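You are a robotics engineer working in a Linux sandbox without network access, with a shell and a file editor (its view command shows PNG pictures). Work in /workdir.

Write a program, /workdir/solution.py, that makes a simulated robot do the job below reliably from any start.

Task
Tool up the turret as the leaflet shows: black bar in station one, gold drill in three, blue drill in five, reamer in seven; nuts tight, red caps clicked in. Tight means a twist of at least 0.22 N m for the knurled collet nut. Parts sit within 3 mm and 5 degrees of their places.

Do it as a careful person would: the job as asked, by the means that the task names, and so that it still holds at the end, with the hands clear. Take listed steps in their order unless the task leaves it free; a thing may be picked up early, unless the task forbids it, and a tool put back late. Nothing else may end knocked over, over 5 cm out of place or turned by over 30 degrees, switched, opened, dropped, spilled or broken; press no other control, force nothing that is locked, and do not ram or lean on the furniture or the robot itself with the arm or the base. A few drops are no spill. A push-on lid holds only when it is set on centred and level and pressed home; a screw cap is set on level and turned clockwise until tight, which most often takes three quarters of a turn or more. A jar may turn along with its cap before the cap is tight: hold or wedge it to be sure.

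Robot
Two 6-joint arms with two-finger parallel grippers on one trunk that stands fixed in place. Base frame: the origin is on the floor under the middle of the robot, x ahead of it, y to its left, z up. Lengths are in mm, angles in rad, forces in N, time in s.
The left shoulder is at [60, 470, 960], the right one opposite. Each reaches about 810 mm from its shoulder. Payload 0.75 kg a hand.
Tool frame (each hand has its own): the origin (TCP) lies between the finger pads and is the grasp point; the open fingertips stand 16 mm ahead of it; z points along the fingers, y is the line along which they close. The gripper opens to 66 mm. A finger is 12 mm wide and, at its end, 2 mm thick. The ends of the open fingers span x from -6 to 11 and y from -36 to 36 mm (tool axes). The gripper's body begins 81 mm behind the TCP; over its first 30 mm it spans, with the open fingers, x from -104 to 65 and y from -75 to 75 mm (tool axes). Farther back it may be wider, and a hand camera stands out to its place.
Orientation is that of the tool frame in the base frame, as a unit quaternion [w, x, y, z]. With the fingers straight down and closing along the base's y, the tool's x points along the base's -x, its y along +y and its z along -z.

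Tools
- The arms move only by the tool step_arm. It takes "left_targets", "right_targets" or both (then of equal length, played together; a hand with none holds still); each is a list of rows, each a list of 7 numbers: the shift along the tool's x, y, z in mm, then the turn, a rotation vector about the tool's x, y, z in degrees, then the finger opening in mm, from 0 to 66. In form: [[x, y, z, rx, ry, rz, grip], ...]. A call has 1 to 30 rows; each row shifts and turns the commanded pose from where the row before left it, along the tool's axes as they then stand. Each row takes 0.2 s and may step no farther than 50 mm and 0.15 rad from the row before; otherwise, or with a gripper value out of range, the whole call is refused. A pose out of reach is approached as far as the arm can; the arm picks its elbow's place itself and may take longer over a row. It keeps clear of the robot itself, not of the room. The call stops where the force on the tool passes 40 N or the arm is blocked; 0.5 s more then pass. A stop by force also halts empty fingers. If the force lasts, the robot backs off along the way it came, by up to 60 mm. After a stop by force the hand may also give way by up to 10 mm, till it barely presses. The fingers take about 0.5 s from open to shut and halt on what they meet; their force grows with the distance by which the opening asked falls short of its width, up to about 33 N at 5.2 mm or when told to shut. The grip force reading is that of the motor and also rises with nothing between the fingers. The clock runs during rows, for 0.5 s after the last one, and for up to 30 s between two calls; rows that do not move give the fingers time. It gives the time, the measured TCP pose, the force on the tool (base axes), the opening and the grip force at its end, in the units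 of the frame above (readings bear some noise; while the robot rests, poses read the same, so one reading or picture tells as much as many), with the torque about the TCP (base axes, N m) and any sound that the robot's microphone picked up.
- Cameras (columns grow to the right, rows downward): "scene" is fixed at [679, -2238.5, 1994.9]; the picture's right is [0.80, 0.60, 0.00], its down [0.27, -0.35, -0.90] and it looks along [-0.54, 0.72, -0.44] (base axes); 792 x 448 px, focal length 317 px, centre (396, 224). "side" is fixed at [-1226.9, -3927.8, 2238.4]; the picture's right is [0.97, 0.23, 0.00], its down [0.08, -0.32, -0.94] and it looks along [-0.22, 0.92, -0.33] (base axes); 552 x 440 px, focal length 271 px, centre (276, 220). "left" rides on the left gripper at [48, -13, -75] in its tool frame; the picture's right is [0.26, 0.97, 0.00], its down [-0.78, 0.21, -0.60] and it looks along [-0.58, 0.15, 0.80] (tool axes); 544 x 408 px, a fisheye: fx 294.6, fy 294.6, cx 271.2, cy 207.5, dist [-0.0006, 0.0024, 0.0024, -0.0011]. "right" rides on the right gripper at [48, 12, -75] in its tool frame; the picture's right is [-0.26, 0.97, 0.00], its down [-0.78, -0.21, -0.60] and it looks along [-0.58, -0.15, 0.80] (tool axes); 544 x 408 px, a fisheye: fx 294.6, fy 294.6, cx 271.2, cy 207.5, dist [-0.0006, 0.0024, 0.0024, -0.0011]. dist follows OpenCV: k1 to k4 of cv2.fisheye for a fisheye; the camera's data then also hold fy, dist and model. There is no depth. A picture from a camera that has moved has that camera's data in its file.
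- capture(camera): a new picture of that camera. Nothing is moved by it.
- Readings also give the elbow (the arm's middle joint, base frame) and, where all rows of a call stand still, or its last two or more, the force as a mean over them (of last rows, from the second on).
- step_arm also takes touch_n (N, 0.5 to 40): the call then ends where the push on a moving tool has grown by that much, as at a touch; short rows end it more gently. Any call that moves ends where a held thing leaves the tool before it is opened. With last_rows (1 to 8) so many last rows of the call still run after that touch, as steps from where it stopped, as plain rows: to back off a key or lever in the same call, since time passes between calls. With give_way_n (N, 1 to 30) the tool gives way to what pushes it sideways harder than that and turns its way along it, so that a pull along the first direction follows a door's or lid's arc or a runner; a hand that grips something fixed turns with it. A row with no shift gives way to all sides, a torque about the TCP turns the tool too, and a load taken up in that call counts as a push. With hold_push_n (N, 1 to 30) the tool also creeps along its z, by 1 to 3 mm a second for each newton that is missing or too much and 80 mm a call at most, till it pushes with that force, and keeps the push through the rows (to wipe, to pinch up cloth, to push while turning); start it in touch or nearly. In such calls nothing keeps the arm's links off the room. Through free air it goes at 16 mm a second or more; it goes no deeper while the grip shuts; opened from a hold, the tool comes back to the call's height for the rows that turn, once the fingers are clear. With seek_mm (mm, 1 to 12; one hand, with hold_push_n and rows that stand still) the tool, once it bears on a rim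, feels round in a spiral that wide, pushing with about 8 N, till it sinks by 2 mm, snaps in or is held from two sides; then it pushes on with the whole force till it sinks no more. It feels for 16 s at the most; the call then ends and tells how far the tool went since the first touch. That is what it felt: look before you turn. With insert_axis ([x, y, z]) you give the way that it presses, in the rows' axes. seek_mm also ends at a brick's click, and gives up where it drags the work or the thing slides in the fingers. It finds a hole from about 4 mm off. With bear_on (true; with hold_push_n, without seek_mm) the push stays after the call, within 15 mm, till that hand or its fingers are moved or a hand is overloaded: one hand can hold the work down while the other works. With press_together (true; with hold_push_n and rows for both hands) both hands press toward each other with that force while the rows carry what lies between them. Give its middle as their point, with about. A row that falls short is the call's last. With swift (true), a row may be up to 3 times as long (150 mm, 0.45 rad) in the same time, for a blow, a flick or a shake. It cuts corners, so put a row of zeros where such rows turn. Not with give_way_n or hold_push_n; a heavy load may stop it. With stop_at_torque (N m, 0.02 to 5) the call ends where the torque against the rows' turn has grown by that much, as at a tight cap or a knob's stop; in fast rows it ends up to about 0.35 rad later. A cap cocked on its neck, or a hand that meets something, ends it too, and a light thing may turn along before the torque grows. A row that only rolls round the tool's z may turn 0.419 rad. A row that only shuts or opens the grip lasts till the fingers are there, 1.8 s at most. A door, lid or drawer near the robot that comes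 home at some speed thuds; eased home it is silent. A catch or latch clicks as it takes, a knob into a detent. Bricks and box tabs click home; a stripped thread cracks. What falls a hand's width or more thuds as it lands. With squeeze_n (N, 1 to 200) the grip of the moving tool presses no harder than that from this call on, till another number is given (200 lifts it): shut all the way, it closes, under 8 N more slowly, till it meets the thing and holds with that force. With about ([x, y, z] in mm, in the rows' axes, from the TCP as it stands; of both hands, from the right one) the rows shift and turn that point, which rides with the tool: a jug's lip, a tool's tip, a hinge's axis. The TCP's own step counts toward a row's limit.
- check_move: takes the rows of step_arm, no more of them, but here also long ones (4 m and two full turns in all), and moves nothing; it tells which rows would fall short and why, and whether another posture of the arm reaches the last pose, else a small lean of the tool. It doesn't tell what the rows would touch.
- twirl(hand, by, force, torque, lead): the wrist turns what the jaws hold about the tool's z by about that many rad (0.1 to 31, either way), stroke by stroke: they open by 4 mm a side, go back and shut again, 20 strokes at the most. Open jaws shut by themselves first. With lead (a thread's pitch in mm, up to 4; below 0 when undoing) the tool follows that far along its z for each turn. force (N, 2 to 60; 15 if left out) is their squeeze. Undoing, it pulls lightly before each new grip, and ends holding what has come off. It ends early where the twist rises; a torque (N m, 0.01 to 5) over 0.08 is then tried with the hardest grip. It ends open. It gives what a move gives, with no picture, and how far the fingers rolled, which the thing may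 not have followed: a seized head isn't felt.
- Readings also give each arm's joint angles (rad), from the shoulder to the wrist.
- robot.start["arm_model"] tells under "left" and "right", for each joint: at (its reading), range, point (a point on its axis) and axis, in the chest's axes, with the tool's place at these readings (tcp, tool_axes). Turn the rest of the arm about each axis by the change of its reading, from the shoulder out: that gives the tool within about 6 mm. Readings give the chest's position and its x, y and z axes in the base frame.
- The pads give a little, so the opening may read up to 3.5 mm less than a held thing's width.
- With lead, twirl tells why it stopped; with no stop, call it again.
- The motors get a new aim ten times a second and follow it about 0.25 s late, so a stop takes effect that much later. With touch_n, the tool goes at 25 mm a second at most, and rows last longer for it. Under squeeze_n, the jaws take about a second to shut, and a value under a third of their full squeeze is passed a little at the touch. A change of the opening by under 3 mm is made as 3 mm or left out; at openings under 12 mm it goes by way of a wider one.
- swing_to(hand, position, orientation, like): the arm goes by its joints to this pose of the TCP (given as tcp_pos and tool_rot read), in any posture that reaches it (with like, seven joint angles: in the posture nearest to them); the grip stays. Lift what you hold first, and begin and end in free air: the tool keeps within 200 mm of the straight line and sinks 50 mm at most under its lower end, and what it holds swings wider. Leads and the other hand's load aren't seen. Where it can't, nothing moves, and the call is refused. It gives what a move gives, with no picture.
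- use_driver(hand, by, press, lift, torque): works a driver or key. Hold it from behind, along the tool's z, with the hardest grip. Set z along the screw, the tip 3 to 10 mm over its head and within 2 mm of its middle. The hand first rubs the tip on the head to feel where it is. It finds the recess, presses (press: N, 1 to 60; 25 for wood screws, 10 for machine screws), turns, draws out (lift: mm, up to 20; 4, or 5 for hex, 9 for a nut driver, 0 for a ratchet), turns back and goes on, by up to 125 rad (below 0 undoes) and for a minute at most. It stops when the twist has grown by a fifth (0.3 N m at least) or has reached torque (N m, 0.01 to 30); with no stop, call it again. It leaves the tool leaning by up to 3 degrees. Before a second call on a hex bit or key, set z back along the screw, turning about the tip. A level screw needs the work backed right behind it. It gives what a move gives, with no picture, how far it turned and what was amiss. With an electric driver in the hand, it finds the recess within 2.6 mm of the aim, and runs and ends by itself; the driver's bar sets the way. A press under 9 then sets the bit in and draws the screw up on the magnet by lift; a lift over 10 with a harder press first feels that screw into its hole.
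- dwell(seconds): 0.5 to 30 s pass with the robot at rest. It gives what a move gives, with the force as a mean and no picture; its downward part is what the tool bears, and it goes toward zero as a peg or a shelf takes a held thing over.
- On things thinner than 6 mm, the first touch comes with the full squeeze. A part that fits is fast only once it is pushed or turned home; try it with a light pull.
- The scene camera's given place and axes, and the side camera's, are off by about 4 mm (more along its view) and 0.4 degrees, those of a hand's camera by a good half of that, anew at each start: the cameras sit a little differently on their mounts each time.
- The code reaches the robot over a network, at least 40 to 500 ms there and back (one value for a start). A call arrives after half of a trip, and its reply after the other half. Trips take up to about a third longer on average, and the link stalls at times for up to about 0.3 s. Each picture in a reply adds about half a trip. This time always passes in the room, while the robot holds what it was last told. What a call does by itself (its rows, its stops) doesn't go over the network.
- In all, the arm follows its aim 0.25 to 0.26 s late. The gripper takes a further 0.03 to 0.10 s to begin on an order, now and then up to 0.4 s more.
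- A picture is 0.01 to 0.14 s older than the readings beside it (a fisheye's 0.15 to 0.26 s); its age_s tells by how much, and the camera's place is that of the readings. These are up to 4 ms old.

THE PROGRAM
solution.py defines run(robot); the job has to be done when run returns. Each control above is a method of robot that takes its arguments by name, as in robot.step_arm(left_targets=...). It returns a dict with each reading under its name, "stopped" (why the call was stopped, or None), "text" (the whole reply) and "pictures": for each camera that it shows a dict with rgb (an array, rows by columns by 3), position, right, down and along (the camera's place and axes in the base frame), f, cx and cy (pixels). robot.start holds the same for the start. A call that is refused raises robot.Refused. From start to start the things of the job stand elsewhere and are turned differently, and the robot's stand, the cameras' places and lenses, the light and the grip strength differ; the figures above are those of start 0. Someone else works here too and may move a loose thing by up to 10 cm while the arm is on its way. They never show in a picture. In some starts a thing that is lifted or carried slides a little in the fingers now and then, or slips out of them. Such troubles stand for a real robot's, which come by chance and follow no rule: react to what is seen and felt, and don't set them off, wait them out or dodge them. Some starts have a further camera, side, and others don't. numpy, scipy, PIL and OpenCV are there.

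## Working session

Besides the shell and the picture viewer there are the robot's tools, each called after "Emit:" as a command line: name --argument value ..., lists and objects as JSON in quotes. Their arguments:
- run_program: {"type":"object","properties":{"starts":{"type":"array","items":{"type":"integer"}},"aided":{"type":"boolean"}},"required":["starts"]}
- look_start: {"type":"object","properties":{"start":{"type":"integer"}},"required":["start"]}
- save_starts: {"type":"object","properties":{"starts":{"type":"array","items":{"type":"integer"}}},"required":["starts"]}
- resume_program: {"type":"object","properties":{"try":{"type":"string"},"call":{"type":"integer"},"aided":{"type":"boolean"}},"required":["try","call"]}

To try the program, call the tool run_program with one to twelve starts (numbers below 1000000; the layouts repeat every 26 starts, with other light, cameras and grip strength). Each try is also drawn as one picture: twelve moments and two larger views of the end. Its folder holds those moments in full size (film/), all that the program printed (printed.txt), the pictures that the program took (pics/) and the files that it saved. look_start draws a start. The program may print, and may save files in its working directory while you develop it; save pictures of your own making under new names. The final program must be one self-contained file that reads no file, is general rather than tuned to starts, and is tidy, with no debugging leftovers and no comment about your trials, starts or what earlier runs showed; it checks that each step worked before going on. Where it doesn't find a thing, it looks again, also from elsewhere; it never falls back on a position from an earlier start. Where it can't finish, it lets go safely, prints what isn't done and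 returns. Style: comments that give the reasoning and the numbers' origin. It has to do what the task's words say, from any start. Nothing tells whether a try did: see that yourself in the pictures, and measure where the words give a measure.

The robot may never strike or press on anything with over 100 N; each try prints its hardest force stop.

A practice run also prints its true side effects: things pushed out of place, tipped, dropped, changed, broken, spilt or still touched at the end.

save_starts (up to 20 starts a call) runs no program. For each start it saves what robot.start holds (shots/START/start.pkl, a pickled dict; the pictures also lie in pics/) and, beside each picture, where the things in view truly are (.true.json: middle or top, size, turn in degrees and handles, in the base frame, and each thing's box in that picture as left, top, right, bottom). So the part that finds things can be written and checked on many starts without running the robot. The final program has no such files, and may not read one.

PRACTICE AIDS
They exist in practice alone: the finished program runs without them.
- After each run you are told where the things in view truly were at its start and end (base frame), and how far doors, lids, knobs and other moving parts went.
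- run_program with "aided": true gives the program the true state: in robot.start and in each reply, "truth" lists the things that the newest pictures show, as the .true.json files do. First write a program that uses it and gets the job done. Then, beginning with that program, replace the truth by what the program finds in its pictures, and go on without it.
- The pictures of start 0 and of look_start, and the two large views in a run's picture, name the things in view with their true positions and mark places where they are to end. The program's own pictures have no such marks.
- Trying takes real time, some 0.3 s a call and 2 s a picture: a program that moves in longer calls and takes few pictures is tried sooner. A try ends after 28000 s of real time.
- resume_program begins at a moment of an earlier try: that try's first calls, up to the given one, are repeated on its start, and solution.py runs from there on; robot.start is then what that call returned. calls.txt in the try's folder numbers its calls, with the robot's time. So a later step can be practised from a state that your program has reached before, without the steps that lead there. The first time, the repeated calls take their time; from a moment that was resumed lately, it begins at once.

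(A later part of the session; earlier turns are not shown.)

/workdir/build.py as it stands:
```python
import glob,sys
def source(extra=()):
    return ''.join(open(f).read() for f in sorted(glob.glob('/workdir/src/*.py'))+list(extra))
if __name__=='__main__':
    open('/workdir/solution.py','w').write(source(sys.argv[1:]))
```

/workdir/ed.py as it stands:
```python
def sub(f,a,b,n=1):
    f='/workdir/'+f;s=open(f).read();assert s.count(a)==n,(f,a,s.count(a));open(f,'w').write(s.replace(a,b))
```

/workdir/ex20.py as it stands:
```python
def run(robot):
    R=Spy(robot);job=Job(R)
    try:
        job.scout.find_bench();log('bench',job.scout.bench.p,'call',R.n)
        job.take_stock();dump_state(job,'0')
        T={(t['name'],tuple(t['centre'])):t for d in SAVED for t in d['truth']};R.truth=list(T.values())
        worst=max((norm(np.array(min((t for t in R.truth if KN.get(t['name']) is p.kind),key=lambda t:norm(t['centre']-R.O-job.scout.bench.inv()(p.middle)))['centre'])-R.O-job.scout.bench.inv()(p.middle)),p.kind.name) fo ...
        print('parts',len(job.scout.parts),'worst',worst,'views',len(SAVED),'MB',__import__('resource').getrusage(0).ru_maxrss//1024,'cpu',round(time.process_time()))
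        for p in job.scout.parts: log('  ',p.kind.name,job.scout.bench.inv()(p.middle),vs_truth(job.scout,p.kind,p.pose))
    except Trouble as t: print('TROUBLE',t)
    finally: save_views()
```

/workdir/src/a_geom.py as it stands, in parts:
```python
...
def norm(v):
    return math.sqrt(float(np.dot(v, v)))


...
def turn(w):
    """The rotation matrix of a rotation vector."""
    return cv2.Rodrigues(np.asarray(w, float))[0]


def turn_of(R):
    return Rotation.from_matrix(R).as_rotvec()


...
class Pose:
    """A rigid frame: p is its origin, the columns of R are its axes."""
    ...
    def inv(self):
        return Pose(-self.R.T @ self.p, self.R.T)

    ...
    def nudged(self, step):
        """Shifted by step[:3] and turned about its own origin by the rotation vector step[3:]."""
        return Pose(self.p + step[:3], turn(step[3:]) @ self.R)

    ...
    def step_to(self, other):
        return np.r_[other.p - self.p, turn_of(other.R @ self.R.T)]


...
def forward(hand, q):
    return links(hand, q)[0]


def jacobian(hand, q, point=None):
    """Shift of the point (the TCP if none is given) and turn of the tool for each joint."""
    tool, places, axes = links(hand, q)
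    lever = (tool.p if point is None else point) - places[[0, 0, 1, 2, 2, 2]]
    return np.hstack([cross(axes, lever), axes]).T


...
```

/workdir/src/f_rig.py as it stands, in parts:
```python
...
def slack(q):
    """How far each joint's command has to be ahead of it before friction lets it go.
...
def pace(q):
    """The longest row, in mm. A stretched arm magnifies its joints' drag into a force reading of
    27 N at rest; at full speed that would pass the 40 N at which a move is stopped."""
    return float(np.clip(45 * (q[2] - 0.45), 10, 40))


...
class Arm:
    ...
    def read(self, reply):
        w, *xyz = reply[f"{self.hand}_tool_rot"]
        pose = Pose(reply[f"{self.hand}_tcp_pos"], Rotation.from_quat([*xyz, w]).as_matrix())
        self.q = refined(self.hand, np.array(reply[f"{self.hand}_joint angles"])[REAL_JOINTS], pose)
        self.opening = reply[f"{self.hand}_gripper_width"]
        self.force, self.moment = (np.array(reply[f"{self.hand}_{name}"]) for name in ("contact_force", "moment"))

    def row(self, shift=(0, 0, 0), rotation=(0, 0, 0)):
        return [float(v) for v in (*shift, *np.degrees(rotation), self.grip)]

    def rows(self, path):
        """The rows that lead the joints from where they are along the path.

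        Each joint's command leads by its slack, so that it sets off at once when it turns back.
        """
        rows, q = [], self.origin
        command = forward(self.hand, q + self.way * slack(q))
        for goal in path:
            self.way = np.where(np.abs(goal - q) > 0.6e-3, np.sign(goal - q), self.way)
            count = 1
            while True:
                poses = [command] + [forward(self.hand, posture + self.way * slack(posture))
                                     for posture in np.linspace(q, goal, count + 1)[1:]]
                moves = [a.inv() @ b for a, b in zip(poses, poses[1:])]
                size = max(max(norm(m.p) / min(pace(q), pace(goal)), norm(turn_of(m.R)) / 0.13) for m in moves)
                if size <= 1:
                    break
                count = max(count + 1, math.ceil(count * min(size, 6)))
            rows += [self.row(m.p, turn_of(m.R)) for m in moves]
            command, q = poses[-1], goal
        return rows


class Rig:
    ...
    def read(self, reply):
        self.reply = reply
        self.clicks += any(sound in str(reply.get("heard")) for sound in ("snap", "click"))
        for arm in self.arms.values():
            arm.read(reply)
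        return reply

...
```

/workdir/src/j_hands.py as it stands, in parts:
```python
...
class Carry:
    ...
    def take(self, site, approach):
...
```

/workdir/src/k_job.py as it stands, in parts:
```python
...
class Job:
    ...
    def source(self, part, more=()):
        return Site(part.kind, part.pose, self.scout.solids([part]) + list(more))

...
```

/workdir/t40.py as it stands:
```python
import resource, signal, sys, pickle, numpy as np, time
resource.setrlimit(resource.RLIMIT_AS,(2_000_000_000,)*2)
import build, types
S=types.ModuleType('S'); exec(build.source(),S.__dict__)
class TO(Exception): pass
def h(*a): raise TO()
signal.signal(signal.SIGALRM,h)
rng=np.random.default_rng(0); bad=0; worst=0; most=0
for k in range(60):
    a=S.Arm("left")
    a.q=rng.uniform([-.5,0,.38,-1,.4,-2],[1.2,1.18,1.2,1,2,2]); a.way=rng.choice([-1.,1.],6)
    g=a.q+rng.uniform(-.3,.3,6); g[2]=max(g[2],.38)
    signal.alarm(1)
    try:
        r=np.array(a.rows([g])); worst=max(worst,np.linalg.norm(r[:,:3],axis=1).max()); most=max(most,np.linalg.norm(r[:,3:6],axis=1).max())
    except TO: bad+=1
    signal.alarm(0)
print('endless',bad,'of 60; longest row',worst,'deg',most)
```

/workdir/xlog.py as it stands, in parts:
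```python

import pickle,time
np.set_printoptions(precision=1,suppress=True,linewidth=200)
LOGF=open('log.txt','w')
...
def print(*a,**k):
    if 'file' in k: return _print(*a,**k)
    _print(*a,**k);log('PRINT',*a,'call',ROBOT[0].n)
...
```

```bash
cd /workdir; cat ed.py; python3 - <<'EOF'
from ed import sub
sub('src/f_rig.py','''            count = 1
            while True:
                poses = [command] + [forward(self.hand, posture + self.way * slack(posture))
                                     for posture in np.linspace(q, goal, count + 1)[1:]]
                moves = [a.inv() @ b for a, b in zip(poses, poses[1:])]
                size = max(max(norm(m.p) / min(pace(q), pace(goal)), norm(turn_of(m.R)) / 0.13) for m in moves)
                if size <= 1:
                    break
                count = max(count + 1, math.ceil(count * min(size, 6)))
            rows += [self.row(m.p, turn_of(m.R)) for m in moves]
            command, q = poses[-1], goal
        return rows
''','''            speeds = [jacobian(self.hand, posture) @ (goal - q) for posture in np.linspace(q, goal, 3)]
            count = max(math.ceil(max(norm(v[:3]) / min(pace(q), pace(goal)), norm(v[3:]) / 0.12, 1)) for v in speeds)
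            for posture in np.linspace(q, goal, count + 1)[1:]:
                step = command.step_to(forward(self.hand, posture + self.way * slack(posture)))
                # With the change of lead added, a step may pass the 50 mm and 0.15 rad that a row can take.
                parts = math.ceil(max(norm(step[:3]) / 49, norm(step[3:]) / 0.147, 1))
                for _ in range(parts):
                    rows.append(self.row(step[:3] @ command.R / parts, step[3:] @ command.R / parts))
                    command = command.nudged(step / parts)
            q = goal
        return rows
''')
s=open('xlog.py').read()
if 'setrlimit' not in s:
    s=s.replace("import pickle,time\n","import pickle,time,resource\nresource.setrlimit(resource.RLIMIT_DATA,(1_200_000_000,)*2)\n")
    open('xlog.py','w').write(s)
EOF
timeout 100 python3 t40.py
cat > t41.py <<'EOF'
# do the rows add up to the intended command?
import numpy as np, build, types
S=types.ModuleType('S'); exec(build.source(),S.__dict__)
rng=np.random.default_rng(1); e=0
for k in range(50):
    a=S.Arm("right"); a.q=rng.uniform([-.5,0,.38,-1,.4,-2],[1.2,1.18,2.2,1,2,2]); a.way=rng.choice([-1.,1.],6)
    g=a.q+rng.uniform(-.5,.5,6); g[2]=max(g[2],.38)
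    c=S.forward("right",a.q+a.way*S.slack(a.q))
    for r in a.rows([g]): c=c@S.Pose(r[:3],S.turn(np.radians(r[3:6])))
    e=max(e,np.abs(c.step_to(S.forward("right",g+a.way*S.slack(g)))).max())
print(e)
EOF
python3 t41.py; cat src/i_plan.py
```

```text
def sub(f,a,b,n=1):
    f='/workdir/'+f;s=open(f).read();assert s.count(a)==n,(f,a,s.count(a));open(f,'w').write(s.replace(a,b))
endless 0 of 60; longest row 34.530670861739125 deg 7.6136548113137685
5.684341886080802e-14


# ---------------------------------------------------------------------------- choosing a grasp
BACK_OFF = 42.0  # from this far back along the fingers the hand has the part in view and is clear
LEG_COST = 7.0  # what setting a part down on the way and taking it anew counts against a plan


class Hold:
    """A way to hold a part: the hand, its lean against the part's axis and the height gripped.

    pad is the point of the tool that is put on the axis, 6 mm short of the fingertips as a rule.
    """

    def __init__(self, hand, lean, height, depth=10.0):
        self.hand, self.lean, self.height, self.pad = hand, lean, height, np.array([3.5, 0.0, depth])
        self.key = (hand, round(lean, 3), round(height, 1), round(depth, 1))

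    @staticmethod
    def of(hand, grasp):
        """The hold that a part has with this pose in the tool."""
        axis = grasp.R[:, 2]
        height = (np.array([3.5, 0.0, 10.0]) - grasp.p) @ axis
        hold = Hold(hand, math.atan2(-axis[0], -axis[2]), height)
        hold.pad = grasp(UP * height)
        return hold

    def tool(self, pose, spin):
        """The tool's pose on a part, coming at it from the side that spin gives."""
        R = aimed(spin, self.lean)
        return pose @ Pose(UP * self.height - R @ self.pad, R)


class Mouth:
    """A narrow place on a part's way down: where its foot is then, and the part, if any, that forms it."""

    def __init__(self, point, part=None, guides=True):
        self.point, self.part = point, part
        self.guides = guides  # whether it leads the part on to its seat


def lift_to_clear(kind, pose, solids):
    """How far the part has to go up to be well clear of all round it; the arm sags by up to 10 mm."""
    balls = placed(kind.balls, pose)
    return 12.0 + next((up for up in range(10, 130, 5) if clearance(balls + [0, 0, up, 0], solids, 9.0) >= 9.0), 130)


class Site:
    """A place where a part rests or is to rest, and the mouth, if any, that it has to pass to get there."""

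    def __init__(self, kind, pose, solids, mouth=None):
        # A turned part looks the same from all sides. With its x axis in the upright plane, the
        # spins 0 and pi are those at which the fingers close level.
        axis = pose.R[:, 2]
        self.pose = Pose(pose.p, about_z(heading(axis)) @ about_y(angle_between(UP, axis)))
        self.kind, self.solids, self.mouth = kind, solids, mouth
        self.options = {}

    @cached_property
    def lift(self):
        return lift_to_clear(self.kind, self.pose, self.solids)

    def nearby(self, reach):
        return [solid for solid in self.solids if norm(solid.centre - self.pose.p) < solid.reach + reach]


def backed_off(tool, distance=BACK_OFF):
    return tool.shifted(-distance * tool.R[:, 2])


def jaw_rooms(kind, height):
    """Openings for coming at a part: with 8 mm to spare on each side, or 4 where it is crowded."""
    width = 2 * kind.radius_at(height)
    return [min(OPEN, width + 16), width + 8]


def strain(q):
    """What speaks against a posture: a straight elbow or wrist, and joints near their ends."""
    return (max(0.0, 0.9 - q[2]) * 8 + max(0.0, 0.58 - q[2]) * 25 + max(0.0, 0.6 - q[4]) * 10 + 0.8 * abs(q[3])
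            + max(0.0, 0.25 - joint_room(q)) * 10)


class Approach:
    """How a hand comes at a site: from which side, and with the jaws how far open."""

    def __init__(self, cost, spin, opening):
        self.cost, self.spin, self.opening = cost, spin, opening


def postures_for(rig, hand, poses):
    """The postures for poses that follow each other, or None if the arm cannot take them all."""
    postures = []
    for pose in poses:
        q = rig.calibration.joints(hand, pose)
        if joint_room(q) <= 0 or (postures and np.abs(q - postures[0]).max() > 0.9):
            return None
        postures.append(q)
    return postures


def best_approach(rig, hold, site):
    """The best way to come at a site with this hold, or None."""
    if hold.key in site.options:
        return site.options[hold.key]
    hand, reachable = hold.hand, []
    outward = unit(site.pose.p - SHOULDER[hand])
    for spin in np.arange(0, 360, 10) * DEG:
        tool = hold.tool(site.pose, spin)
        if tool.R[2, 2] > 0.05 or abs(tool.R[2, 1]) > 0.55 or tool.R[:, 2] @ outward < -0.55:
            continue
        poses = [tool, tool.shifted(UP * site.lift), backed_off(tool)]
        postures = postures_for(rig, hand, poses)
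        if postures:
            reachable.append((max(strain(q) for q in postures) + 4 * abs(tool.R[2, 1]), spin, poses, postures))
    best, solids = None, site.nearby(330)
    for effort, spin, (tool, lifted, back), postures in sorted(reachable, key=lambda option: option[0]):
        for rank, opening in enumerate(jaw_rooms(site.kind, hold.height)):
            cost, own = effort + 4 * rank, hand_balls(hand, opening)
            if (best and cost >= best.cost) or clearance(placed(own, tool), solids, 1.0) < 0.5:
                continue
            # The fingertips end just over what the part stands on; the room to the sides is what counts.
            swept = [tool.shifted(6 * UP), backed_off(tool, BACK_OFF / 2), back, tool.shifted(UP * site.lift / 2), lifted]
            arm = link_balls(links(hand, postures[0])[1])
            gap = clearance(np.vstack([placed(own, pose) for pose in swept] + [arm]), solids, 7.0)
            cost += 2.5 * (7.0 - gap)
            if gap > 1.0 and (best is None or cost < best.cost):
                best = Approach(cost, spin, opening)
    site.options[hold.key] = best
    return best


class Leg:
    """One carry: a hold that suits both the site it starts from and the one it ends at."""

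    def __init__(self, cost, hold, source, target, taking):
        self.cost, self.hold, self.source, self.target, self.taking = cost, hold, source, target, taking


@lru_cache(maxsize=None)
def holds_of(kind):
    """All holds with what speaks against each, best first.

    At a lean of about 30 degrees the camera sees both the part's foot and the hole under it. The
    grip by the very tips is for thin things that lie flat.
    """
    holds = [(abs(lean - 30) * 3 * DEG + 4 * (lean < 10) + 2 * rank + 5 * (depth > 10), Hold(hand, lean * DEG, height, depth))
             for lean in range(-150, 151, 10) for rank, height in enumerate(kind.grips) for hand in HANDS
             for depth in ((10.0, 13.2) if kind in TOOLS else (10.0,))]
    return sorted(holds, key=lambda pair: pair[0])


def best_leg(rig, source, target, limit=math.inf):
    """The best single carry between two sites that costs less than the limit, or None."""
    best = None
    for cost, hold in holds_of(source.kind):
        if cost >= limit:
            break
        # The site that has been asked about more often has the answer at hand.
        first, second = sorted((source, target), key=lambda site: -len(site.options))
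        one = best_approach(rig, hold, first)
        two = one and cost + one.cost < limit and best_approach(rig, hold, second)
        if two and cost + one.cost + two.cost < limit:
            limit = cost + one.cost + two.cost
            best = Leg(limit, hold, source, target, source.options[hold.key])
    return best


def free_places(bench, solids, room, lying):
    """Level places with that much room round them, well apart, those nearest to both arms first."""
    points = bench(ground_grid(np.arange(-180, 200, 10.0), np.arange(-540, 541, 10.0))).reshape(-1, 3)
    level = level_under(points, bench)
    points[:, 2] += level
    ring = np.array([flat(a) for a in np.arange(8) * math.pi / 4])
    good = (level_under(points[:, None] + 24 * ring, bench) == level[:, None]).all(1) & (level < (1 if lying else 50))
    for _, _, holes, radius in RACKS.values():
        for hole in holes:
            good &= np.linalg.norm((points - bench([*hole, 0]))[:, :2], axis=1) > radius + 22
    for solid in solids:
        for height in (12.0, 45.0):
            under = isinstance(solid, Prism) and solid.name in ("table", *RACKS)
            good &= (solid.distance(points + UP * height) > room) | (under and solid.high <= level)
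    points, places = points[good], []
    while len(points):
        farthest = np.max([np.linalg.norm(points - shoulder, axis=1) for shoulder in SHOULDER.values()], 0)
        places.append(points[farthest.argmin()])
        points = points[np.linalg.norm(points - places[-1], axis=1) > 75]
    return places


def standing_rests(kind, bench, solids, slots):
    """Sites where the part can be stood on the way; a tool needs one of the slots (mouth and depth) for that."""
    if kind in TOOLS:
        sites = [Site(kind, Pose(mouth.point - UP * depth), solids, mouth) for mouth, depth in slots]
        return [site for site in sites if clearance(np.array([[*(site.mouth.point + 12 * UP), 1]]), solids) > 1]
    return [Site(kind, Pose(place), solids) for place in free_places(bench, solids, kind.radius + 20, False)[:10]]


def lying_rests(kind, bench, solids):
    return [Site(kind, kind.resting(kind.lying_axis(a * DEG), place), solids)
            for place in free_places(bench, solids, kind.length / 2 + 22, True)[:9] for a in range(0, 360, 30)]


def taking_cost(rig, site):
    """What speaks against the best way to take a part from the site."""
    least = math.inf
    for cost, hold in holds_of(site.kind):
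        approach = cost < least and best_approach(rig, hold, site)
        least = min(least, cost + approach.cost) if approach else least
    return least


def first_leg(rig, source, target, slots, limit=math.inf):
    """The cost of the best way from source to target, and its first carry; or None.

    Where no one hold suits both sites, the part is set down on the way: upright to change hands,
    lying to be turned round or over.
    """
    kind, bench = source.kind, rig.calibration.bench
    leg = best_leg(rig, source, target, limit)
    best = leg and (leg.cost, leg)

    def bound():
        return best[0] if best else limit

    if bound() < LEG_COST + 2 or taking_cost(rig, source) > bound():
        return best
    standing = standing_rests(kind, bench, source.solids, slots)
    onward = {site: best_leg(rig, site, target, bound() - LEG_COST) for site in standing}
    for site in standing:
        leg = onward[site] and best_leg(rig, source, site, bound() - LEG_COST - onward[site].cost)
        if leg:
            best = leg.cost + LEG_COST + onward[site].cost, leg
    if bound() < 25 or angle_between(source.pose.R[:, 2], UP) < 30 * DEG:
        return best
    standing = sorted((site for site in standing if onward[site]), key=lambda site: onward[site].cost)[:3]
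    for site in lying_rests(kind, bench, source.solids):
        leg = best_leg(rig, source, site, bound() - LEG_COST - 2)
        for end, rest in [(target, 0.0)] + [(via, LEG_COST + onward[via].cost) for via in standing] if leg else []:
            second = best_leg(rig, site, end, bound() - LEG_COST - leg.cost - rest)
            if second:
                best = leg.cost + LEG_COST + second.cost + rest, leg
    return best
```

```bash
cd /workdir; cat src/j_hands.py
```

```text
# --------------------------------------------------------------------------- handling the parts
LOOKING_HEIGHT = 18.0  # with the foot this far over a mouth, the camera sees both
ENTRY_TRIES = 4


def grip_width(kind, hold):
    """The widest that the part is along the fingers' ends, which reach 6 mm past the pad."""
    return 2 * max(kind.radius_at(z) for z in np.clip(hold.height + np.array([-3, 0, 3]), 0, kind.length))


def giving(hand, q, point):
    """The way that a point of the tool gives when pushed straight up, for each mm that it rises."""
    J = jacobian(hand, q, forward(hand, q)(point))[:3]
    way = (J * [1, 1, 1, 3, 3, 3]) @ J[2]  # the wrist's joints are about three times as soft
    return way / way[2]


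def close_on(rig, kind, hold, tool):
    """Comes in from the backed-off pose and shuts the fingers on the part."""
    hand = hold.hand
    # Each move starts from where the last one truly ended, so short ones keep to the line.
    for distance in (28, 12):
        rig.glide(hand, backed_off(tool, distance), rest=1)
    rig.settle(hand, tool, hold.pad, (1.0, 1.2), 4)
    rig.set_grip(hand, 0)
    # The pads give by up to 3.5 mm.
    if not -4.5 < rig.arms[hand].opening - grip_width(kind, hold) < 2.5:
        raise Trouble(f"the fingers did not close on the {kind.name}")


def let_go(rig, hand, opening):
    """Opens and backs off along the fingers."""
    rig.relax(hand)
    rig.set_grip(hand, opening)
    rig.arms[hand].load = None
    tool = rig.tool(hand)
    for distance in (12, BACK_OFF):
        rig.glide(hand, backed_off(tool, distance), rest=1)


class Carry:
    """One part in one hand, from taking it to letting it go."""

    def __init__(self, scout, part, hold):
        self.scout, self.rig, self.part, self.hold = scout, scout.rig, part, hold
        self.hand, self.arm, self.kind = hold.hand, scout.rig.arms[hold.hand], part.kind
        self.view = None  # the newest one; it tells what the arm's readings are off by hereabouts
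        self.site = self.approach = None
        self.clicks = self.rig.clicks

    @property
    def clicked(self):
        return self.rig.clicks > self.clicks

    @property
    def holds(self):
        return self.arm.opening > self.kind.radius_at(0) / 2

    def take(self, site, approach):
        scout, rig, part, hand, hold = self.scout, self.rig, self.part, self.hand, self.hold
        scout.park(OTHER[hand])
        views = [scout.look_at(hand, part.middle, 250)]
        if views[0]:
            scout.check_unmoved(views[0])
        rig.set_grip(hand, approach.opening)
        scout.travel(hand, rig.calibration.joints(hand, backed_off(hold.tool(site.pose, approach.spin))), rest=2)
        self.view = scout.look(hand)
        scout.check_unmoved(self.view)
        scout.confirm(part, [view for view in views + [self.view] if view])
        moved = Pose(part.pose.p, turn_onto(site.pose.R[:, 2], part.pose.R[:, 2]) @ site.pose.R)
        close_on(rig, self.kind, hold, scout.for_arm(self.view, hold.tool(moved, approach.spin)))
        # Shutting has centred the part between the fingers and squared it to them.
        grasp = rig.tool(hand).inv() @ scout.for_arm(self.view, part.pose)
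        axis, pad = grasp.R[:, 2], grasp(UP * hold.height)
        part.grasp = grasp.turned(turn_onto(axis, axis * [1, 0, 1]), pad).shifted(-pad * [0, 1, 0])
        part.pose, self.arm.load = None, part
        self.rise(site.lift)
        self.look()

    def rise(self, height):
        """Goes straight up; the load's weight takes some millimetres off the first moves."""
        start = self.rig.tool(self.hand)
        for up in np.r_[np.arange(8, height, 16), height, height]:
            if self.rig.tool(self.hand).p[2] < start.p[2] + up - 3:
                self.rig.glide(self.hand, start.shifted(UP * up))

    def look(self):
        """Takes a picture and finds how the part sits in the fingers."""
        part = self.part
        view = self.view = self.scout.look(self.hand)
        if not self.holds:
            raise Trouble(f"the {self.kind.name} has left the fingers")
        pose, solids = view.tool @ part.grasp, self.scout.solids()
        R = np.kron(np.eye(2), view.tool.R)
        # Between the pads it can slide and pivot, but hardly leave their middle plane.
        doubt = R @ np.diag(spread([1.5, 0.5, 1.5], [1.5, 3, 1.5]) ** 2) @ R.T
        fit = Fit(self.kind, pose, doubt, [view], solids, (8, 5, 3, 2))
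        if fit.agrees < 0.5:
            pad, axis = view.tool(self.hold.pad), pose.R[:, 2]
            slid = [pose.shifted(slide * axis).turned(turn(view.tool.R[:, 1] * pivot * DEG), pad)
                    for slide in range(-15, 16, 5) for pivot in range(-32, 33, 8)]
            best = max((Fit(self.kind, start, 4 * doubt, [view], solids, (8, 5, 3, 2)) for start in slid),
                       key=lambda other: other.agrees)
            fit = best if best.agrees > max(0.45, fit.agrees + 0.12) else fit
        if fit.agrees > 0.35:
            part.grasp = view.tool.inv() @ fit.pose
        view.blockers += part.solids(view.tool @ part.grasp)
        return fit

    def tool_for(self, foot):
        """The tool's pose that has the part's foot there and its axis as the site wants it."""
        grasp, R = self.part.grasp, self.hold.tool(self.site.pose, self.approach.spin).R
        R = turn_onto(R @ grasp.R[:, 2], self.site.pose.R[:, 2]) @ R
        return self.scout.for_arm(self.view, Pose(foot - R @ grasp.p, R))

    def foot(self):
        """Where the part's foot is by the arm's readings."""
        return self.scout.for_arm(self.view, Pose(np.zeros(3))).inv()(self.rig.tool(self.hand)(self.part.grasp.p))

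    def fits(self, site):
        """Plans the way to a site for the hold as it now is."""
        self.hold = Hold.of(self.hand, self.part.grasp)
        self.site, self.approach = site, best_approach(self.rig, self.hold, site)
        return self.approach is not None

    def put(self, site, approach):
        """Brings the part to the site and lets it go there."""
        held = Hold.of(self.hand, self.part.grasp)
        self.site, self.approach = site, approach
        if (abs(held.lean - self.hold.lean) > 5 * DEG or abs(held.height - self.hold.height) > 4) and not self.fits(site):
            raise Trouble(f"the {self.kind.name} has shifted too far in the fingers")
        foot = site.pose.p
        self.scout.travel(self.hand, self.rig.calibration.joints(self.hand, self.tool_for(foot + UP * site.lift)), rest=1)
        if site.mouth:
            self.enter(site.mouth)
        if not (site.mouth and site.mouth.guides):
            self.hover(foot)
            self.feel_down(self.find_mouth(site.mouth, foot) if site.mouth else foot, 0.0, 0)
        self.lower(foot[2])
        if self.kind is CAP and site.mouth:
            self.click_in()
        self.part.pose = Pose(foot, site.pose.R)
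        let_go(self.rig, self.hand, self.approach.opening)

    def put_away(self, slots):
        """Sets the part down wherever that is easiest with the hold that it has."""
        bench, solids = self.scout.bench, self.scout.solids()
        self.rig.relax(self.hand)
        self.rise(lift_to_clear(self.kind, self.rig.tool(self.hand) @ self.part.grasp, solids))
        self.look()
        self.hold = Hold.of(self.hand, self.part.grasp)
        for sites in (standing_rests(self.kind, bench, solids, slots), lying_rests(self.kind, bench, solids)):
            sites = [site for site in sites if best_approach(self.rig, self.hold, site)]
            if sites:
                site = min(sites, key=lambda other: other.options[self.hold.key].cost)
                return self.put(site, site.options[self.hold.key])
        raise Trouble(f"there is no place for the {self.kind.name}")

    def find_mouth(self, mouth, point):
        """Where a point on a mouth's axis truly is: the part that forms it has some play in its own seat."""
        if mouth.part is None:
            return point
        fit = self.scout.refit(mouth.part, [self.view], SEATED)
        return (fit.pose @ mouth.part.pose.inv())(point) if fit.agrees > PRESENT else point

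    def hover(self, point):
        """Brings the foot to where the camera sees both it and the point below, and looks."""
        self.rig.relax(self.hand)
        goal = point + UP * LOOKING_HEIGHT
        # Short moves keep to the line. The last one goes down, as will all that follow.
        for up in np.arange(max(self.foot()[2] - goal[2] - 14, 10), 7, -14):
            self.rig.glide(self.hand, self.tool_for(goal + UP * up), rest=1)
        self.rig.glide(self.hand, self.tool_for(goal), rest=1)
        axis = self.part.grasp.R[:, 2]
        self.look()
        if angle_between(axis, self.part.grasp.R[:, 2]) > 1.5 * DEG:
            self.rig.glide(self.hand, self.tool_for(goal), rest=1)

    def sink(self, move):
        """A step down. As long as the foot follows, it bears on nothing, and the command has no lead."""
        before = self.foot()[2]
        self.rig.shift(self.hand, move)
        if self.foot()[2] < before + min(0.5 * move[2], -1.2):
            self.arm.aim = None

    def feel_down(self, point, depth, rubs):
        """Steers the foot down to a point and tells whether it got that much deeper.

        The joints stick and slip, so the foot comes down about a millimetre off, which is what the
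        chamfers only just catch. Where it lands on the rim, it is rubbed round there with some 4 N,
        in a spiral that slowly widens to meet what the picture had wrong.
        """
        rubbed = 0
        for _ in range(rubs + 24):
            foot, lead = self.foot(), self.arm.lead
            if foot[2] < point[2] - depth + 1:
                return True
            bears = lead[2] < (-8 if foot[2] < point[2] + 3 else -16)
            rubbed += bears
            if rubbed > rubs or norm(lead[:2]) > 10:
                break
            aim = point + 0.55 * math.sqrt(max(rubbed - 3, 0)) * flat(2.4 * rubbed)
            down = 0.0 if bears else np.clip((foot[2] - point[2]) / 3, 2.5, 5)
            self.sink(np.r_[(0.8 if bears else 0.5) * (aim - foot)[:2], -down])
        return False

    def enter(self, mouth):
        """Gets the foot into a mouth."""
        for _ in range(ENTRY_TRIES):
            self.hover(mouth.point)
            if self.feel_down(self.find_mouth(mouth, mouth.point), 5.0, 12):
                return
        raise Trouble(f"the {self.kind.name} does not go in")

    def lower(self, level):
        """Goes on down till the part bears on something, as a rule with its foot on that level."""
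        for _ in range(24):
            left, lead = self.foot()[2] - level, -self.arm.lead[2]
            # Short of its level, a lead alone may be the friction of a stretched arm.
            stuck = lead > 26 or (lead > 12 and self.arm.force[2] > 14)
            if stuck or (left < 2.5 and lead > 5) or left < -10:
                return
            self.sink(-UP * np.clip(left - lead, 3, 10))

    def click_in(self):
        """Presses till the cap snaps in. The soft joints give the 15 to 20 N when led 10 to 30 mm deeper."""
        for _ in range(10):
            if self.clicked or norm(self.arm.force) > 36:
                return
            self.rig.shift(self.hand, -4 * giving(self.hand, self.arm.q, self.part.grasp.p))


# ------------------------------------------------------------------------------------ the nuts
PITCH, THREAD_LENGTH = 1.5, 6.0  # the nut comes down by this much in a turn, and in all
NUT_GRIP, NUT_OPENING, FLANGE_GRIP = 15.0, 56.0, 46.0
SPIN_STEP = 10 * DEG


def stances(rig, hold, site, opening):
    """For each spin round the site: what speaks against holding it so, and the posture; or None."""
    own, solids, found = hand_balls(hold.hand, opening), site.nearby(330), []
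    for spin in np.arange(36) * SPIN_STEP:
        tool = hold.tool(site.pose, spin)
        postures = postures_for(rig, hold.hand, [tool, backed_off(tool)])
        gap = -1.0
        if postures:
            swept = [placed(own, backed_off(tool, distance)) for distance in (0, BACK_OFF / 2, BACK_OFF)]
            gap = clearance(np.vstack(swept + [link_balls(links(hold.hand, postures[0])[1])]), solids, 7.0)
        found.append((strain(postures[0]) + 2.5 * (7.0 - gap), postures[0]) if gap > 1.5 else None)
    return found


def arcs(found, count):
    """The runs of that many stances that the arm can swing through: (first index, cost of the worst)."""
    for first in range(36):
        run = [found[(first + k) % 36] for k in range(count)]
        if all(run) and all(np.abs(a[1] - b[1]).max() < 0.5 for a, b in zip(run, run[1:])):
            yield first, max(cost for cost, _ in run)


class Spanner:
    """One hand on the nut or on its holder, swinging round their axis."""

    def __init__(self, scout, part, hold, spin, opening):
        self.scout, self.rig, self.part, self.hold = scout, scout.rig, part, hold
        self.hand, self.spin, self.opening = hold.hand, spin, opening
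        self.view = None

    def tool(self, spin, sunk=0.0):
        tool = self.hold.tool(Pose(self.part.pose.p - UP * sunk), spin)
        return self.scout.for_arm(self.view, tool) if self.view else tool

    def arrive(self):
        self.rig.set_grip(self.hand, self.opening)
        self.scout.travel(self.hand, self.rig.calibration.joints(self.hand, backed_off(self.tool(self.spin))), rest=2)
        self.view = self.scout.look(self.hand)
        close_on(self.rig, self.part.kind, self.hold, self.tool(self.spin))

    def swing(self, first, last, sunk=(0.0, 0.0), pressing=False):
        count = math.ceil(abs(last - first) / (7 * DEG))
        path = [self.rig.calibration.joints(self.hand, self.tool(spin, depth))
                for spin, depth in np.linspace((first, sunk[0]), (last, sunk[1]), count + 1)[1:]]
        if any(map(beyond_reserve, path)):
            raise Trouble(f"the {self.hand} arm cannot swing round the {self.part.kind.name}")
        self.rig.follow(self.hand, path, rest=1, pressing=pressing)

    def grip_anew(self, spin, sunk=0.0):
        """Opens, swings back from that spin to where the stroke begins, and shuts again."""
        self.rig.relax(self.hand)
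        self.rig.set_grip(self.hand, self.opening)
        self.swing(spin, self.spin, (sunk, sunk))
        self.rig.settle(self.hand, self.tool(self.spin, sunk), self.hold.pad, (1.2, 1.2), 3)
        self.rig.set_grip(self.hand, 0)

    def twist(self):
        """The torque about the axis that the hand feels, in N m, counter-clockwise."""
        arm = self.rig.arms[self.hand]
        return (arm.moment + cross((self.rig.tool(self.hand).p - self.part.pose.p) / 1000, arm.force))[2]

    def leave(self):
        let_go(self.rig, self.hand, self.opening)


def plan_run_down(scout, nut, seat):
    """The cost, hold, first spin and length of the best strokes for turning the nut; or None."""
    site, best = Site(NUT, seat, scout.solids([nut])), None
    for hold in (Hold(hand, lean * DEG, NUT_GRIP) for hand in HANDS for lean in range(0, 71, 10)):
        found = stances(scout.rig, hold, site, NUT_OPENING)
        for count in (4, 6, 9, 13, 19, 25):
            for first, cost in arcs(found, count):
                # Each stroke is one more chance to jog the nut, so few long ones are better.
                cost += 36 / (count - 1)
                if best is None or cost < best[0]:
                    best = cost, hold, (first + count - 1) * SPIN_STEP, (count - 1) * SPIN_STEP
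    return best


def run_down(scout, nut, seat):
    """Turns the nut down its thread with one hand."""
    plan = plan_run_down(scout, nut, seat)
    if plan is None:
        raise Trouble("there is no room to turn the nut")
    _, hold, spin, stroke = plan
    scout.park(OTHER[hold.hand])
    spanner, left = Spanner(scout, nut, hold, spin, NUT_OPENING), max(nut.pose.p[2] - seat.p[2], 0.0)
    spanner.arrive()
    # The holder is dragged along by up to a tenth of each stroke.
    count = math.ceil(1.1 * left / PITCH * 2 * math.pi / stroke) + 1
    sunk = np.minimum(np.arange(count + 1) * PITCH * stroke / (2 * math.pi), left)
    for k in range(count):
        if k:
            spanner.grip_anew(spin - stroke, sunk[k])
        # Bearing down a little lets the thread take.
        spanner.swing(spin, spin - stroke, (sunk[k] + 1.0, sunk[k + 1] + 1.5))
    spanner.leave()
    nut.pose = seat


def plan_tightening(scout, nut, holder):
    """A hand on the nut and one on the holder's flange, with room for one of them to turn by 30 degrees.

    Returns the one that turns and the one that holds; or None.
    """
    rig, solids, options = scout.rig, scout.solids([nut, holder]), {}
    for hand in HANDS:
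        for part, height in ((nut, NUT_GRIP), (holder, FLANGE_GRIP)):
            site = Site(part.kind, Pose(part.pose.p), solids)
            for lean in range(20, 81, 10):
                hold = Hold(hand, lean * DEG, height)
                found = stances(rig, hold, site, 2 * part.kind.radius + 14)
                for count in (1, 4):
                    options.setdefault((hand, part, count), []).extend(
                        (cost, hold, [found[(first + k) % 36][1] for k in range(count)], first * SPIN_STEP)
                        for first, cost in arcs(found, count))
    pairs = [(a[0] + b[0] + 3 * math.cos(a[3] + 1.5 * SPIN_STEP - b[3]), turned, a, held, b)
             for hand in HANDS for turned, held in ((nut, holder), (holder, nut))
             for a in options[hand, turned, 4] for b in options[OTHER[hand], held, 1]]
    best = None
    for cost, turned, a, held, b in sorted(pairs, key=lambda pair: pair[0])[:1500]:
        if best and cost > best[0]:
            break
        other = [Balls("other arm", rig.balls(b[1].hand, b[2][0], OPEN))]
        gap = min(clearance(rig.balls(a[1].hand, q, OPEN), other, 14.0) for q in (a[2][0], a[2][-1]))
        if gap > 3 and (best is None or cost + 14 - gap < best[0]):
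            best = cost + 14 - gap, turned, a, held, b
    if best is None:
        return None
    _, turned, a, held, b = best
    # The nut is turned clockwise, or else the holder against the clock.
    return (Spanner(scout, turned, a[1], a[3] + 3 * SPIN_STEP * (turned is nut), 2 * turned.kind.radius + 14),
            Spanner(scout, held, b[1], b[3], 2 * held.kind.radius + 14))


def tighten(turner, keeper):
    """Turns till both hands feel a firm twist.

    The joints' friction makes up to 0.3 N m of each reading, so 0.22 is asked for three times over.
    """
    way = -1 if turner.part.kind is NUT else 1
    for spanner in sorted((turner, keeper), key=lambda spanner: spanner.part.kind is NUT):
        spanner.arrive()
    for stroke in range(20):
        if stroke:
            turner.grip_anew(turner.spin + way * 30 * DEG)
        for angle in np.arange(0, 30, 3) * DEG:
            turner.swing(turner.spin + way * angle, turner.spin + way * (angle + 3 * DEG), pressing=True)
            if -way * turner.twist() > 0.8 and way * keeper.twist() > 0.45:
                turner.leave()
                keeper.leave()
                return
    raise Trouble("the nut does not get tight")
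```

```bash
cd /workdir; cat src/k_job.py; cat dry.py off.py why.py
```

```text
# ------------------------------------------------------------------------------------ the job
class Step:
    """One part's place in the turret: how deep its foot goes into the station, or into an earlier part."""

    def __init__(self, kind, number, depth, into=None, over=None):
        self.kind, self.number, self.depth, self.into, self.over = kind, number, depth, into, over
        self.part = None
        self.done = self.clicked = False
        self.failures = 0
        self.shunned = []

    def __str__(self):
        return f"the {self.kind.name} of station {self.number}"

    @property
    def ready(self):
        return all(step.done for step in (self.into, self.over) if step)

    def mouth(self, bench):
        if self.into is None:
            return Mouth(bench(station(self.number)))
        below = self.into.part
        return Mouth((below.pose if below else self.into.pose(bench))(UP * self.into.kind.length), below)

    def pose(self, bench):
        return Pose(self.mouth(bench).point - UP * self.depth)

    def is_home(self, bench, pose):
        """Whether a part with this pose is down in its seat; a nut may also be anywhere on its thread."""
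        height = pose.p[2] - self.pose(bench).p[2]
        return -2.2 - THREAD_LENGTH * (self.kind is NUT) < height < 2.2

    def accept(self, part):
        self.part, part.step = part, self

    def site(self, bench, solids):
        mouth = self.mouth(bench)
        if self.over:
            # The nut is narrowest at its top, which meets the tool's end when the foot is this far past it.
            mouth = Mouth(self.over.part.pose(UP * (self.over.kind.length - 20)), self.over.part, guides=False)
        return Site(self.kind, self.pose(bench), solids, mouth)


def leaflet_steps():
    """The steps in the leaflet's order. The depths are those of the parts' shanks and bores."""
    caps = [Step(CAP, number, 14.5) for number in (2, 4, 6, 8)]
    holders = [Step(COLLET_HOLDER, number, 36.5) for number in (7, 3)]
    collets = [Step(COLLET, holder.number, 25.0, holder) for holder in holders]
    tools = [Step(kind, collet.number, 38.0, collet) for kind, collet in zip((REAMER, GOLD_DRILL), collets)]
    nuts = [Step(NUT, holder.number, 3.0, holder, tool) for holder, tool in zip(holders, tools)]
    borers = [Step(BORING_HOLDER, number, 36.5) for number in (5, 1)]
    sleeves = [Step(SLEEVE, borer.number, 29.0, borer) for borer in borers]
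    bars = [Step(kind, sleeve.number, 39.0, sleeve) for kind, sleeve in zip((BLUE_DRILL, BLACK_BAR), sleeves)]
    return caps + holders + collets + tools + nuts + borers + sleeves + bars


MOST_FAILURES = 7
AWKWARD = 7.0  # a taking cost above this means a stretched arm or little room


class Job:
    def __init__(self, robot):
        self.rig = Rig(robot)
        self.scout = Scout(self.rig)
        self.steps = leaflet_steps()
        self.carry = None
        self.lost = 0  # parts that a thorough search has not brought to light

    @property
    def loose(self):
        return [part for part in self.scout.parts if not part.step]

    def slots(self):
        """Where a tool can stand, as mouth and depth: in its rack, or in a collet or sleeve that is still empty."""
        bench, depth = self.scout.bench, RACKS["tool rack"][1] - TOOL_SLOTS[0][2]
        return [(Mouth(bench(slot + UP * depth)), depth) for slot in TOOL_SLOTS] + [
            (step.mouth(bench), step.depth) for step in self.steps if step.kind in TOOLS and step.ready and not step.part]

    def source(self, part, more=()):
        return Site(part.kind, part.pose, self.scout.solids([part]) + list(more))

    def fit_at(self, step, views, highest):
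        """The best fit of the step's part on its axis, from its seat up to that much higher."""
        pose, solids = step.pose(self.scout.bench), self.scout.solids([step.part, self.carry and self.carry.part])
        doubt = np.diag(spread([0.8, 0.8, 2.0], 1.0) ** 2)
        fits = [Fit(step.kind, pose.shifted(UP * up), doubt, views, solids)
                for up in np.arange(-THREAD_LENGTH * (step.kind is NUT), highest, 3.0)]
        return max(fits, key=lambda fit: fit.merit + 0.08 * step.is_home(self.scout.bench, fit.pose))

    def review(self, step, views):
        """Brings what is known about a step's place up to date."""
        scout, part = self.scout, step.part
        if not step.ready:
            gone = True
        elif part:
            near = views_of(part.middle, views, scout.solids([part]))
            fit = near and scout.refit(part, near, SEATED)
            gone = fit and fit.count > 80 and fit.merit < 0.2
        else:
            gone, near = False, views_of(step.mouth(scout.bench).point + 10 * UP, views, scout.solids())
            fit = near and step.kind in scout.missing() and self.fit_at(step, near, step.depth + 6)
            if fit and fit.merit > SURE:
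                scout.parts.append(Part(step.kind, fit.pose))
                if step.is_home(scout.bench, fit.pose) and (step.clicked or step.kind is not CAP):
                    step.accept(scout.parts[-1])
        if part and gone:
            scout.parts.remove(part)
            step.part, step.done = None, False

    def take_stock(self):
        """Finds all the parts anew; while some are missing, it looks again from elsewhere."""
        scout, views, self.carry = self.scout, [], None
        for distance, swing in ((320, 0.0), (270, 0.5), (250, -0.5)):
            views += scout.survey(distance, swing)
            scout.find_leaflet(views)
            scout.parts = [part for part in scout.parts if part.step]
            for step in self.steps:
                self.review(step, views)
            scout.find_loose(views, [Pose(mouth.point - UP * depth) for mouth, depth in self.slots()])
            if len(scout.missing()) <= self.lost:
                break
        self.lost = len(scout.missing())

    def move(self, part, leg):
        self.carry = Carry(self.scout, part, leg.hold)
        self.carry.take(leg.source, leg.taking)
        self.carry.put(leg.target, leg.target.options[leg.hold.key])

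    def set_aside(self, part):
        """Moves a part to where it can still be taken when the turret is complete."""
        bench, best = self.scout.bench, None
        source = self.source(part)
        built = source.solids + [rod for step in self.steps for rod in step.kind.rods(step.pose(bench))]
        for site in standing_rests(part.kind, bench, built, self.slots()):
            later = taking_cost(self.rig, site)
            way = later < AWKWARD and first_leg(self.rig, source, site, [], best[0] - later if best else math.inf)
            best = (way[0] + later, way[1]) if way else best
        if best:
            self.move(part, best[1])
        return bool(best)

    def make_way(self, step):
        """Moves aside the parts that lie on the step's place, or that it would put out of reach."""
        pose = step.pose(self.scout.bench)
        balls, rods = placed(step.kind.balls, pose), step.kind.rods(pose)
        for part in self.loose:
            if norm((part.middle - pose.p)[:2]) < 8 and part.kind is step.kind:
                continue
            if min(clearance(balls + [0, 0, up, 0], part.solids()) for up in (0, 20, 40)) < 4:
                if not self.set_aside(part):
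                    raise Trouble(f"a {part.kind.name} is in the way")
            elif norm((part.middle - pose.p)[:2]) < 230 and part.kind not in TOOLS:
                after = taking_cost(self.rig, self.source(part, rods))
                if after > AWKWARD and after > taking_cost(self.rig, self.source(part)) + 0.5:
                    self.set_aside(part)

    def fetch(self, step):
        """Brings the handiest part of its kind to the step's place."""
        scout = self.scout
        for _ in range(4):
            best, parts = None, [part for part in self.loose if part.kind is step.kind]
            # One that is already part of the way in is the one to go on with.
            for part in [part for part in parts if norm((part.middle - step.pose(scout.bench).p)[:2]) < 8] or parts:
                target = step.site(scout.bench, scout.solids([part]))
                target.options.update({key: None for key in step.shunned})
                way = first_leg(self.rig, self.source(part), target, self.slots(), best[0] if best else math.inf)
                best = (*way, part, target) if way else best
            if best is None:
                step.shunned.clear()
                raise Trouble("there is no way to fetch it")
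            _, leg, part, target = best
            try:
                self.move(part, leg)
            finally:
                if self.carry.site is target:
                    # Should it come to another try, that one will be with another hold.
                    step.shunned.append(leg.hold.key)
                    step.clicked = self.carry.clicked
            if leg.target is target:
                return part
        raise Trouble("it is still on its way")

    def do(self, step):
        scout = self.scout
        if step.part is None:
            self.make_way(step)
            part = self.fetch(step)
            fit = self.fit_at(step, [scout.look(self.carry.hand)], 13)
            part.pose = fit.pose
            if fit.merit < PRESENT or not step.is_home(scout.bench, fit.pose):
                raise Trouble("it is not seen in its seat")
            if step.kind is CAP and not step.clicked:
                raise Trouble("it has not clicked in")
            step.accept(part)
        if step.kind is NUT:
            run_down(scout, step.part, step.pose(scout.bench).shifted(-UP * THREAD_LENGTH))
            hands = plan_tightening(scout, step.part, step.into.part)
            if hands is None:
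                raise Trouble("there is no room for both hands")
            tighten(*hands)
        step.done = True

    def free_hand(self, hand):
        """Puts down what the hand holds, or lets go of what it grips."""
        rig, arm = self.rig, self.rig.arms[hand]
        for _ in range(3):
            if arm.load and self.carry.holds:
                try:
                    self.carry.put_away(self.slots())
                except Trouble as trouble:
                    print(f"Putting down the {self.carry.kind.name}: {trouble}.")
        if arm.load and self.carry.holds:
            self.carry.lower(self.scout.bench.p[2])
        if arm.load or arm.grip == 0:
            let_go(rig, hand, arm.opening + 14)

    def withdraw(self):
        """Gets both hands empty and out of the way; returns whether that worked."""
        for attempt in range(4):
            try:
                for hand in HANDS:
                    self.free_hand(hand)
                for hand in HANDS[::(-1) ** attempt]:
                    if attempt > 1:
                        self.rig.glide(hand, backed_off(self.rig.tool(hand), 15).shifted(15 * UP), rest=1)
                    self.scout.park(hand)
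                return True
            except Trouble as trouble:
                print(f"Withdrawing: {trouble}.")
        return False

    def work(self):
        """Does the steps in their order. After any trouble the whole bench is looked over again."""
        known, checked, mishaps = False, False, 0
        while mishaps < 6:
            step = None
            try:
                if not self.scout.calibrated:
                    self.scout.find_bench()
                if not known:
                    self.take_stock()
                    known = True
                step = next((step for step in self.steps
                             if step.ready and not step.done and step.failures < MOST_FAILURES), None)
                if step:
                    checked = False
                    self.do(step)
                elif checked:
                    return
                else:
                    views, checked, self.carry = self.scout.round_turret(), True, None
                    for other in self.steps:
                        self.review(other, views)
                    known = len(self.scout.missing()) <= self.lost
            except Trouble as trouble:
                print(f"At {step}: {trouble}." if step else f"Looking round: {trouble}.")
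                if step:
                    step.failures += 1
                else:
                    mishaps += 1
                known = False
                mishaps += not self.withdraw()


def run(robot):
    job = Job(robot)
    job.work()
    job.withdraw()
    left = [str(step) for step in job.steps if not step.done]
    print("Not done: " + "; ".join(left) + "." if left else "The turret is tooled up.")
from off import *
from t20 import layout
import t20
OUT=[]
def tag(k): return k.name.split()[0][:3]+k.name.split()[-1][:1]
def fake_move(self,part,leg):
    self.carry=Carry(self.scout,part,leg.hold);self.carry.site=leg.target;self.rig.clicks+=1
    rig=self.rig;h=leg.hold.hand;sc=self.scout
    for hh in HANDS: rig.arms[hh].q=PARKED.copy()
    note=''
    try:
        tool=leg.hold.tool(leg.source.pose,leg.taking.spin);rig.arms[h].opening=leg.taking.opening
        q=rig.calibration.joints(h,backed_off(tool));rig.route(h,q,sc.solids())
        part.grasp=tool.inv()@leg.source.pose;part.pose=None;rig.arms[h].load=part;rig.arms[h].opening=grip_width(part.kind,leg.hold)
        rig.arms[h].q=rig.calibration.joints(h,tool.shifted(UP*leg.source.lift));ap=leg.target.options[leg.hold.key]
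        tool=leg.hold.tool(leg.target.pose,ap.spin);rig.route(h,rig.calibration.joints(h,tool.shifted(UP*leg.target.lift)),sc.solids())
        rig.arms[h].load=None;part.pose=leg.target.pose;rig.arms[h].opening=ap.opening;rig.arms[h].q=rig.calibration.joints(h,backed_off(tool));rig.route(h,PARKED,sc.solids())
    except Trouble as t: note='!route'
    rig.arms[h].load=None;part.pose=leg.target.pose;rig.arms[h].q=PARKED.copy()
    OUT.append('%s%d/%.0f%s'%(h[0],round(leg.hold.lean/DEG),leg.cost,note))
Job.move=fake_move
old_aside=Job.set_aside
def aside(self,part):
    OUT.append('[aside '+tag(part.kind));r=old_aside(self,part);OUT.append('%s]'%('' if r else 'FAILED'));return r
Job.set_aside=aside
def dry(n,jit=0):
    O,parts,lf=layout(n);job=Job(Fake());sc=job.scout;c=sc.calibration;c.put_bench(O);c.sightings=[1]
    rs=np.random.default_rng(jit)
    if jit:
        c.x[:36]=rs.normal(size=36)*np.r_[c.ARM_DOUBT,c.ARM_DOUBT]*.8;c.update()
    sc.parts=[Part(KINDS[p.kind.name],Pose(p.pose.p,p.pose.R)) for p in parts];sc.leaflet=Pose(lf.p,lf.R);t0=time.time();OUT.clear();B=sc.bench;rig=job.rig
    for h in HANDS: rig.arms[h].q=PARKED.copy()
    for st in job.steps:
        OUT.append(' '+tag(st.kind)+str(st.number)+':')
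        try:
            job.make_way(st);p=job.fetch(st)
        except Trouble as t:
            p=next((p for p in job.loose if p.kind is st.kind),None)
            OUT.append('NONE' if p else 'absent')
            if p is None: p=Part(st.kind,None);sc.parts.append(p)
            else:
                for nm,site in (('src',job.source(p)),('dst',st.site(B,sc.solids([p])))):
                    print('   ',st,t,nm,site.pose.p-O,'lift',site.lift,['%s%d/%.0f'%(h.hand[0],round(h.lean/DEG),a.cost) for c,h in holds_of(p.kind) for a in [best_approach(rig,h,site)] if a])
            p.pose=st.pose(B)
        st.accept(p);st.done=True
        if st.kind is NUT:
            seat=st.pose(B).shifted(-UP*THREAD_LENGTH);r=plan_run_down(sc,p,seat);p.pose=seat
            OUT.append('RUN:'+('%s%d/%d/%.0f'%(r[1].hand[0],round(r[1].lean/DEG),round(r[3]/DEG),r[0]) if r else 'NONE'))
            r=plan_tightening(sc,p,st.into.part)
            OUT.append('TIGHT:'+(','.join('%s%s%d@%d'%(tag(s.part.kind)[-1],s.hand[0],round(s.hold.lean/DEG),round(s.spin/DEG)) for s in r) if r else 'NONE'))
    print(n,O[:2],'%.0fs'%(time.time()-t0),' '.join(OUT).replace(': ',':'),flush=True)
    return job
if __name__=='__main__':
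    for a in sys.argv[1:]: dry(*map(int,a.split(':')))
from dev import *
class Fake:
    Refused=Exception
    def __init__(s):
        s.start=pickle.load(open('/workdir/shots/5/start.pkl','rb'))
KINDS={k.name:k for k in KIT}
def P1(p): return None if p is None else Pose(*p)
def job_from(path):
    job=Job(Fake());sc=job.scout;st=pickle.load(open(path,'rb'));c=sc.calibration
    c.x,c.guess,c.doubt=st['x'],st['guess'],st['doubt'];c.sightings=[(h,q,P1(s),i) for h,q,s,i in st['sight']];c.mount_sightings=[(h,P1(m),i) for h,m,i in st['ms']]
    c.bench=P1(st['bench']);c.update();sc.parts=[]
    for n,p,g,k in st['parts']:
        part=Part(KINDS[n],P1(p));part.grasp=P1(g);sc.parts.append(part)
        if k is not None: part.step=job.steps[k];part.step.part=part
    for s,d in zip(job.steps,st['done']): s.done=s.clicked=d
    sc.calibrated=True;sc.leaflet=P1(st['leaflet']);sc.wood=st['wood']
    for h in HANDS: job.rig.arms[h].q=PARKED.copy()
    return job
def nearest(balls,solids,n=3):
    out=[]
    for s in solids:
        d=s.distance(balls[:,:3])-balls[:,3];i=d.argmin();out.append((round(float(d[i]),1),s.name,int(i),balls[i].round()))
    return sorted(out,key=lambda t:t[0])[:n]
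from off import *
from t20 import layout
def setup(n):
    O,parts,lf=layout(n);job=Job(Fake());sc=job.scout;c=sc.calibration;c.put_bench(O);c.sightings=[1]
    sc.parts=[Part(KINDS[p.kind.name],Pose(p.pose.p,p.pose.R)) for p in parts];sc.leaflet=Pose(lf.p,lf.R)
    for h in HANDS: job.rig.arms[h].q=PARKED.copy()
    return job
def why(rig,site,top=5,extra=8,leans=range(-150,151,5),lift=True):
    out=[];solids=site.nearby(330)
    for hand in HANDS:
      for lean in leans:
        for height in site.kind.grips:
          hold=Hold(hand,lean*DEG,height);own=hand_balls(hand,2*site.kind.radius_at(height)+extra)
          for spin in np.arange(0,360,5)*DEG:
            tool=hold.tool(site.pose,spin)
            if tool.R[2,2]>.05 or abs(tool.R[2,1])>.55: continue
            P=postures_for(rig,hand,[tool,tool.shifted(UP*site.lift),backed_off(tool)])
            if not P: continue
            swept=[tool.shifted(6*UP),backed_off(tool,21),backed_off(tool),tool.shifted(UP*site.lift/2),tool.shifted(UP*site.lift)]
            b=np.vstack([placed(own,p) for p in swept]+[link_balls(links(hand,P[0])[1])])
            g=min(clearance(b,solids,10),clearance(placed(own,tool),solids,10)+.5)
            out.append((g,hand,lean,height,round(spin/DEG),round(min(q[2] for q in P),2),round(max(map(strain,P)),1),np.vstack([b,placed(own,tool)]),len(own)))
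    out.sort(key=lambda o:-o[0])
    for o in out[:top]:
        n=nearest(o[7],solids,1)[0];print('    gap %.1f'%o[0],o[1:7],n[1],'ball',n[2]%o[8],'pose',n[2]//o[8])
    print('   ',len(out),'reachable')
if __name__=='__main__':
  for a in sys.argv[1:]:
    n,x,y=map(int,a.split(','));job=setup(n);B=job.scout.bench
    p=min(job.loose,key=lambda p:norm((B.inv()(p.middle)-[x,y,0])[:2]));print(n,B.p,p.kind.name,B.inv()(p.middle),p.pose.R[:,2],'leaflet',job.scout.leaflet.p,heading(job.scout.leaflet.R[:,0])/DEG)
    s=job.source(p);print('    cost',taking_cost(job.rig,s),'lift',s.lift);why(job.rig,s)
```

```bash
cd /workdir; python3 build.py xlog.py ex20.py
```

```text
(no output)
```

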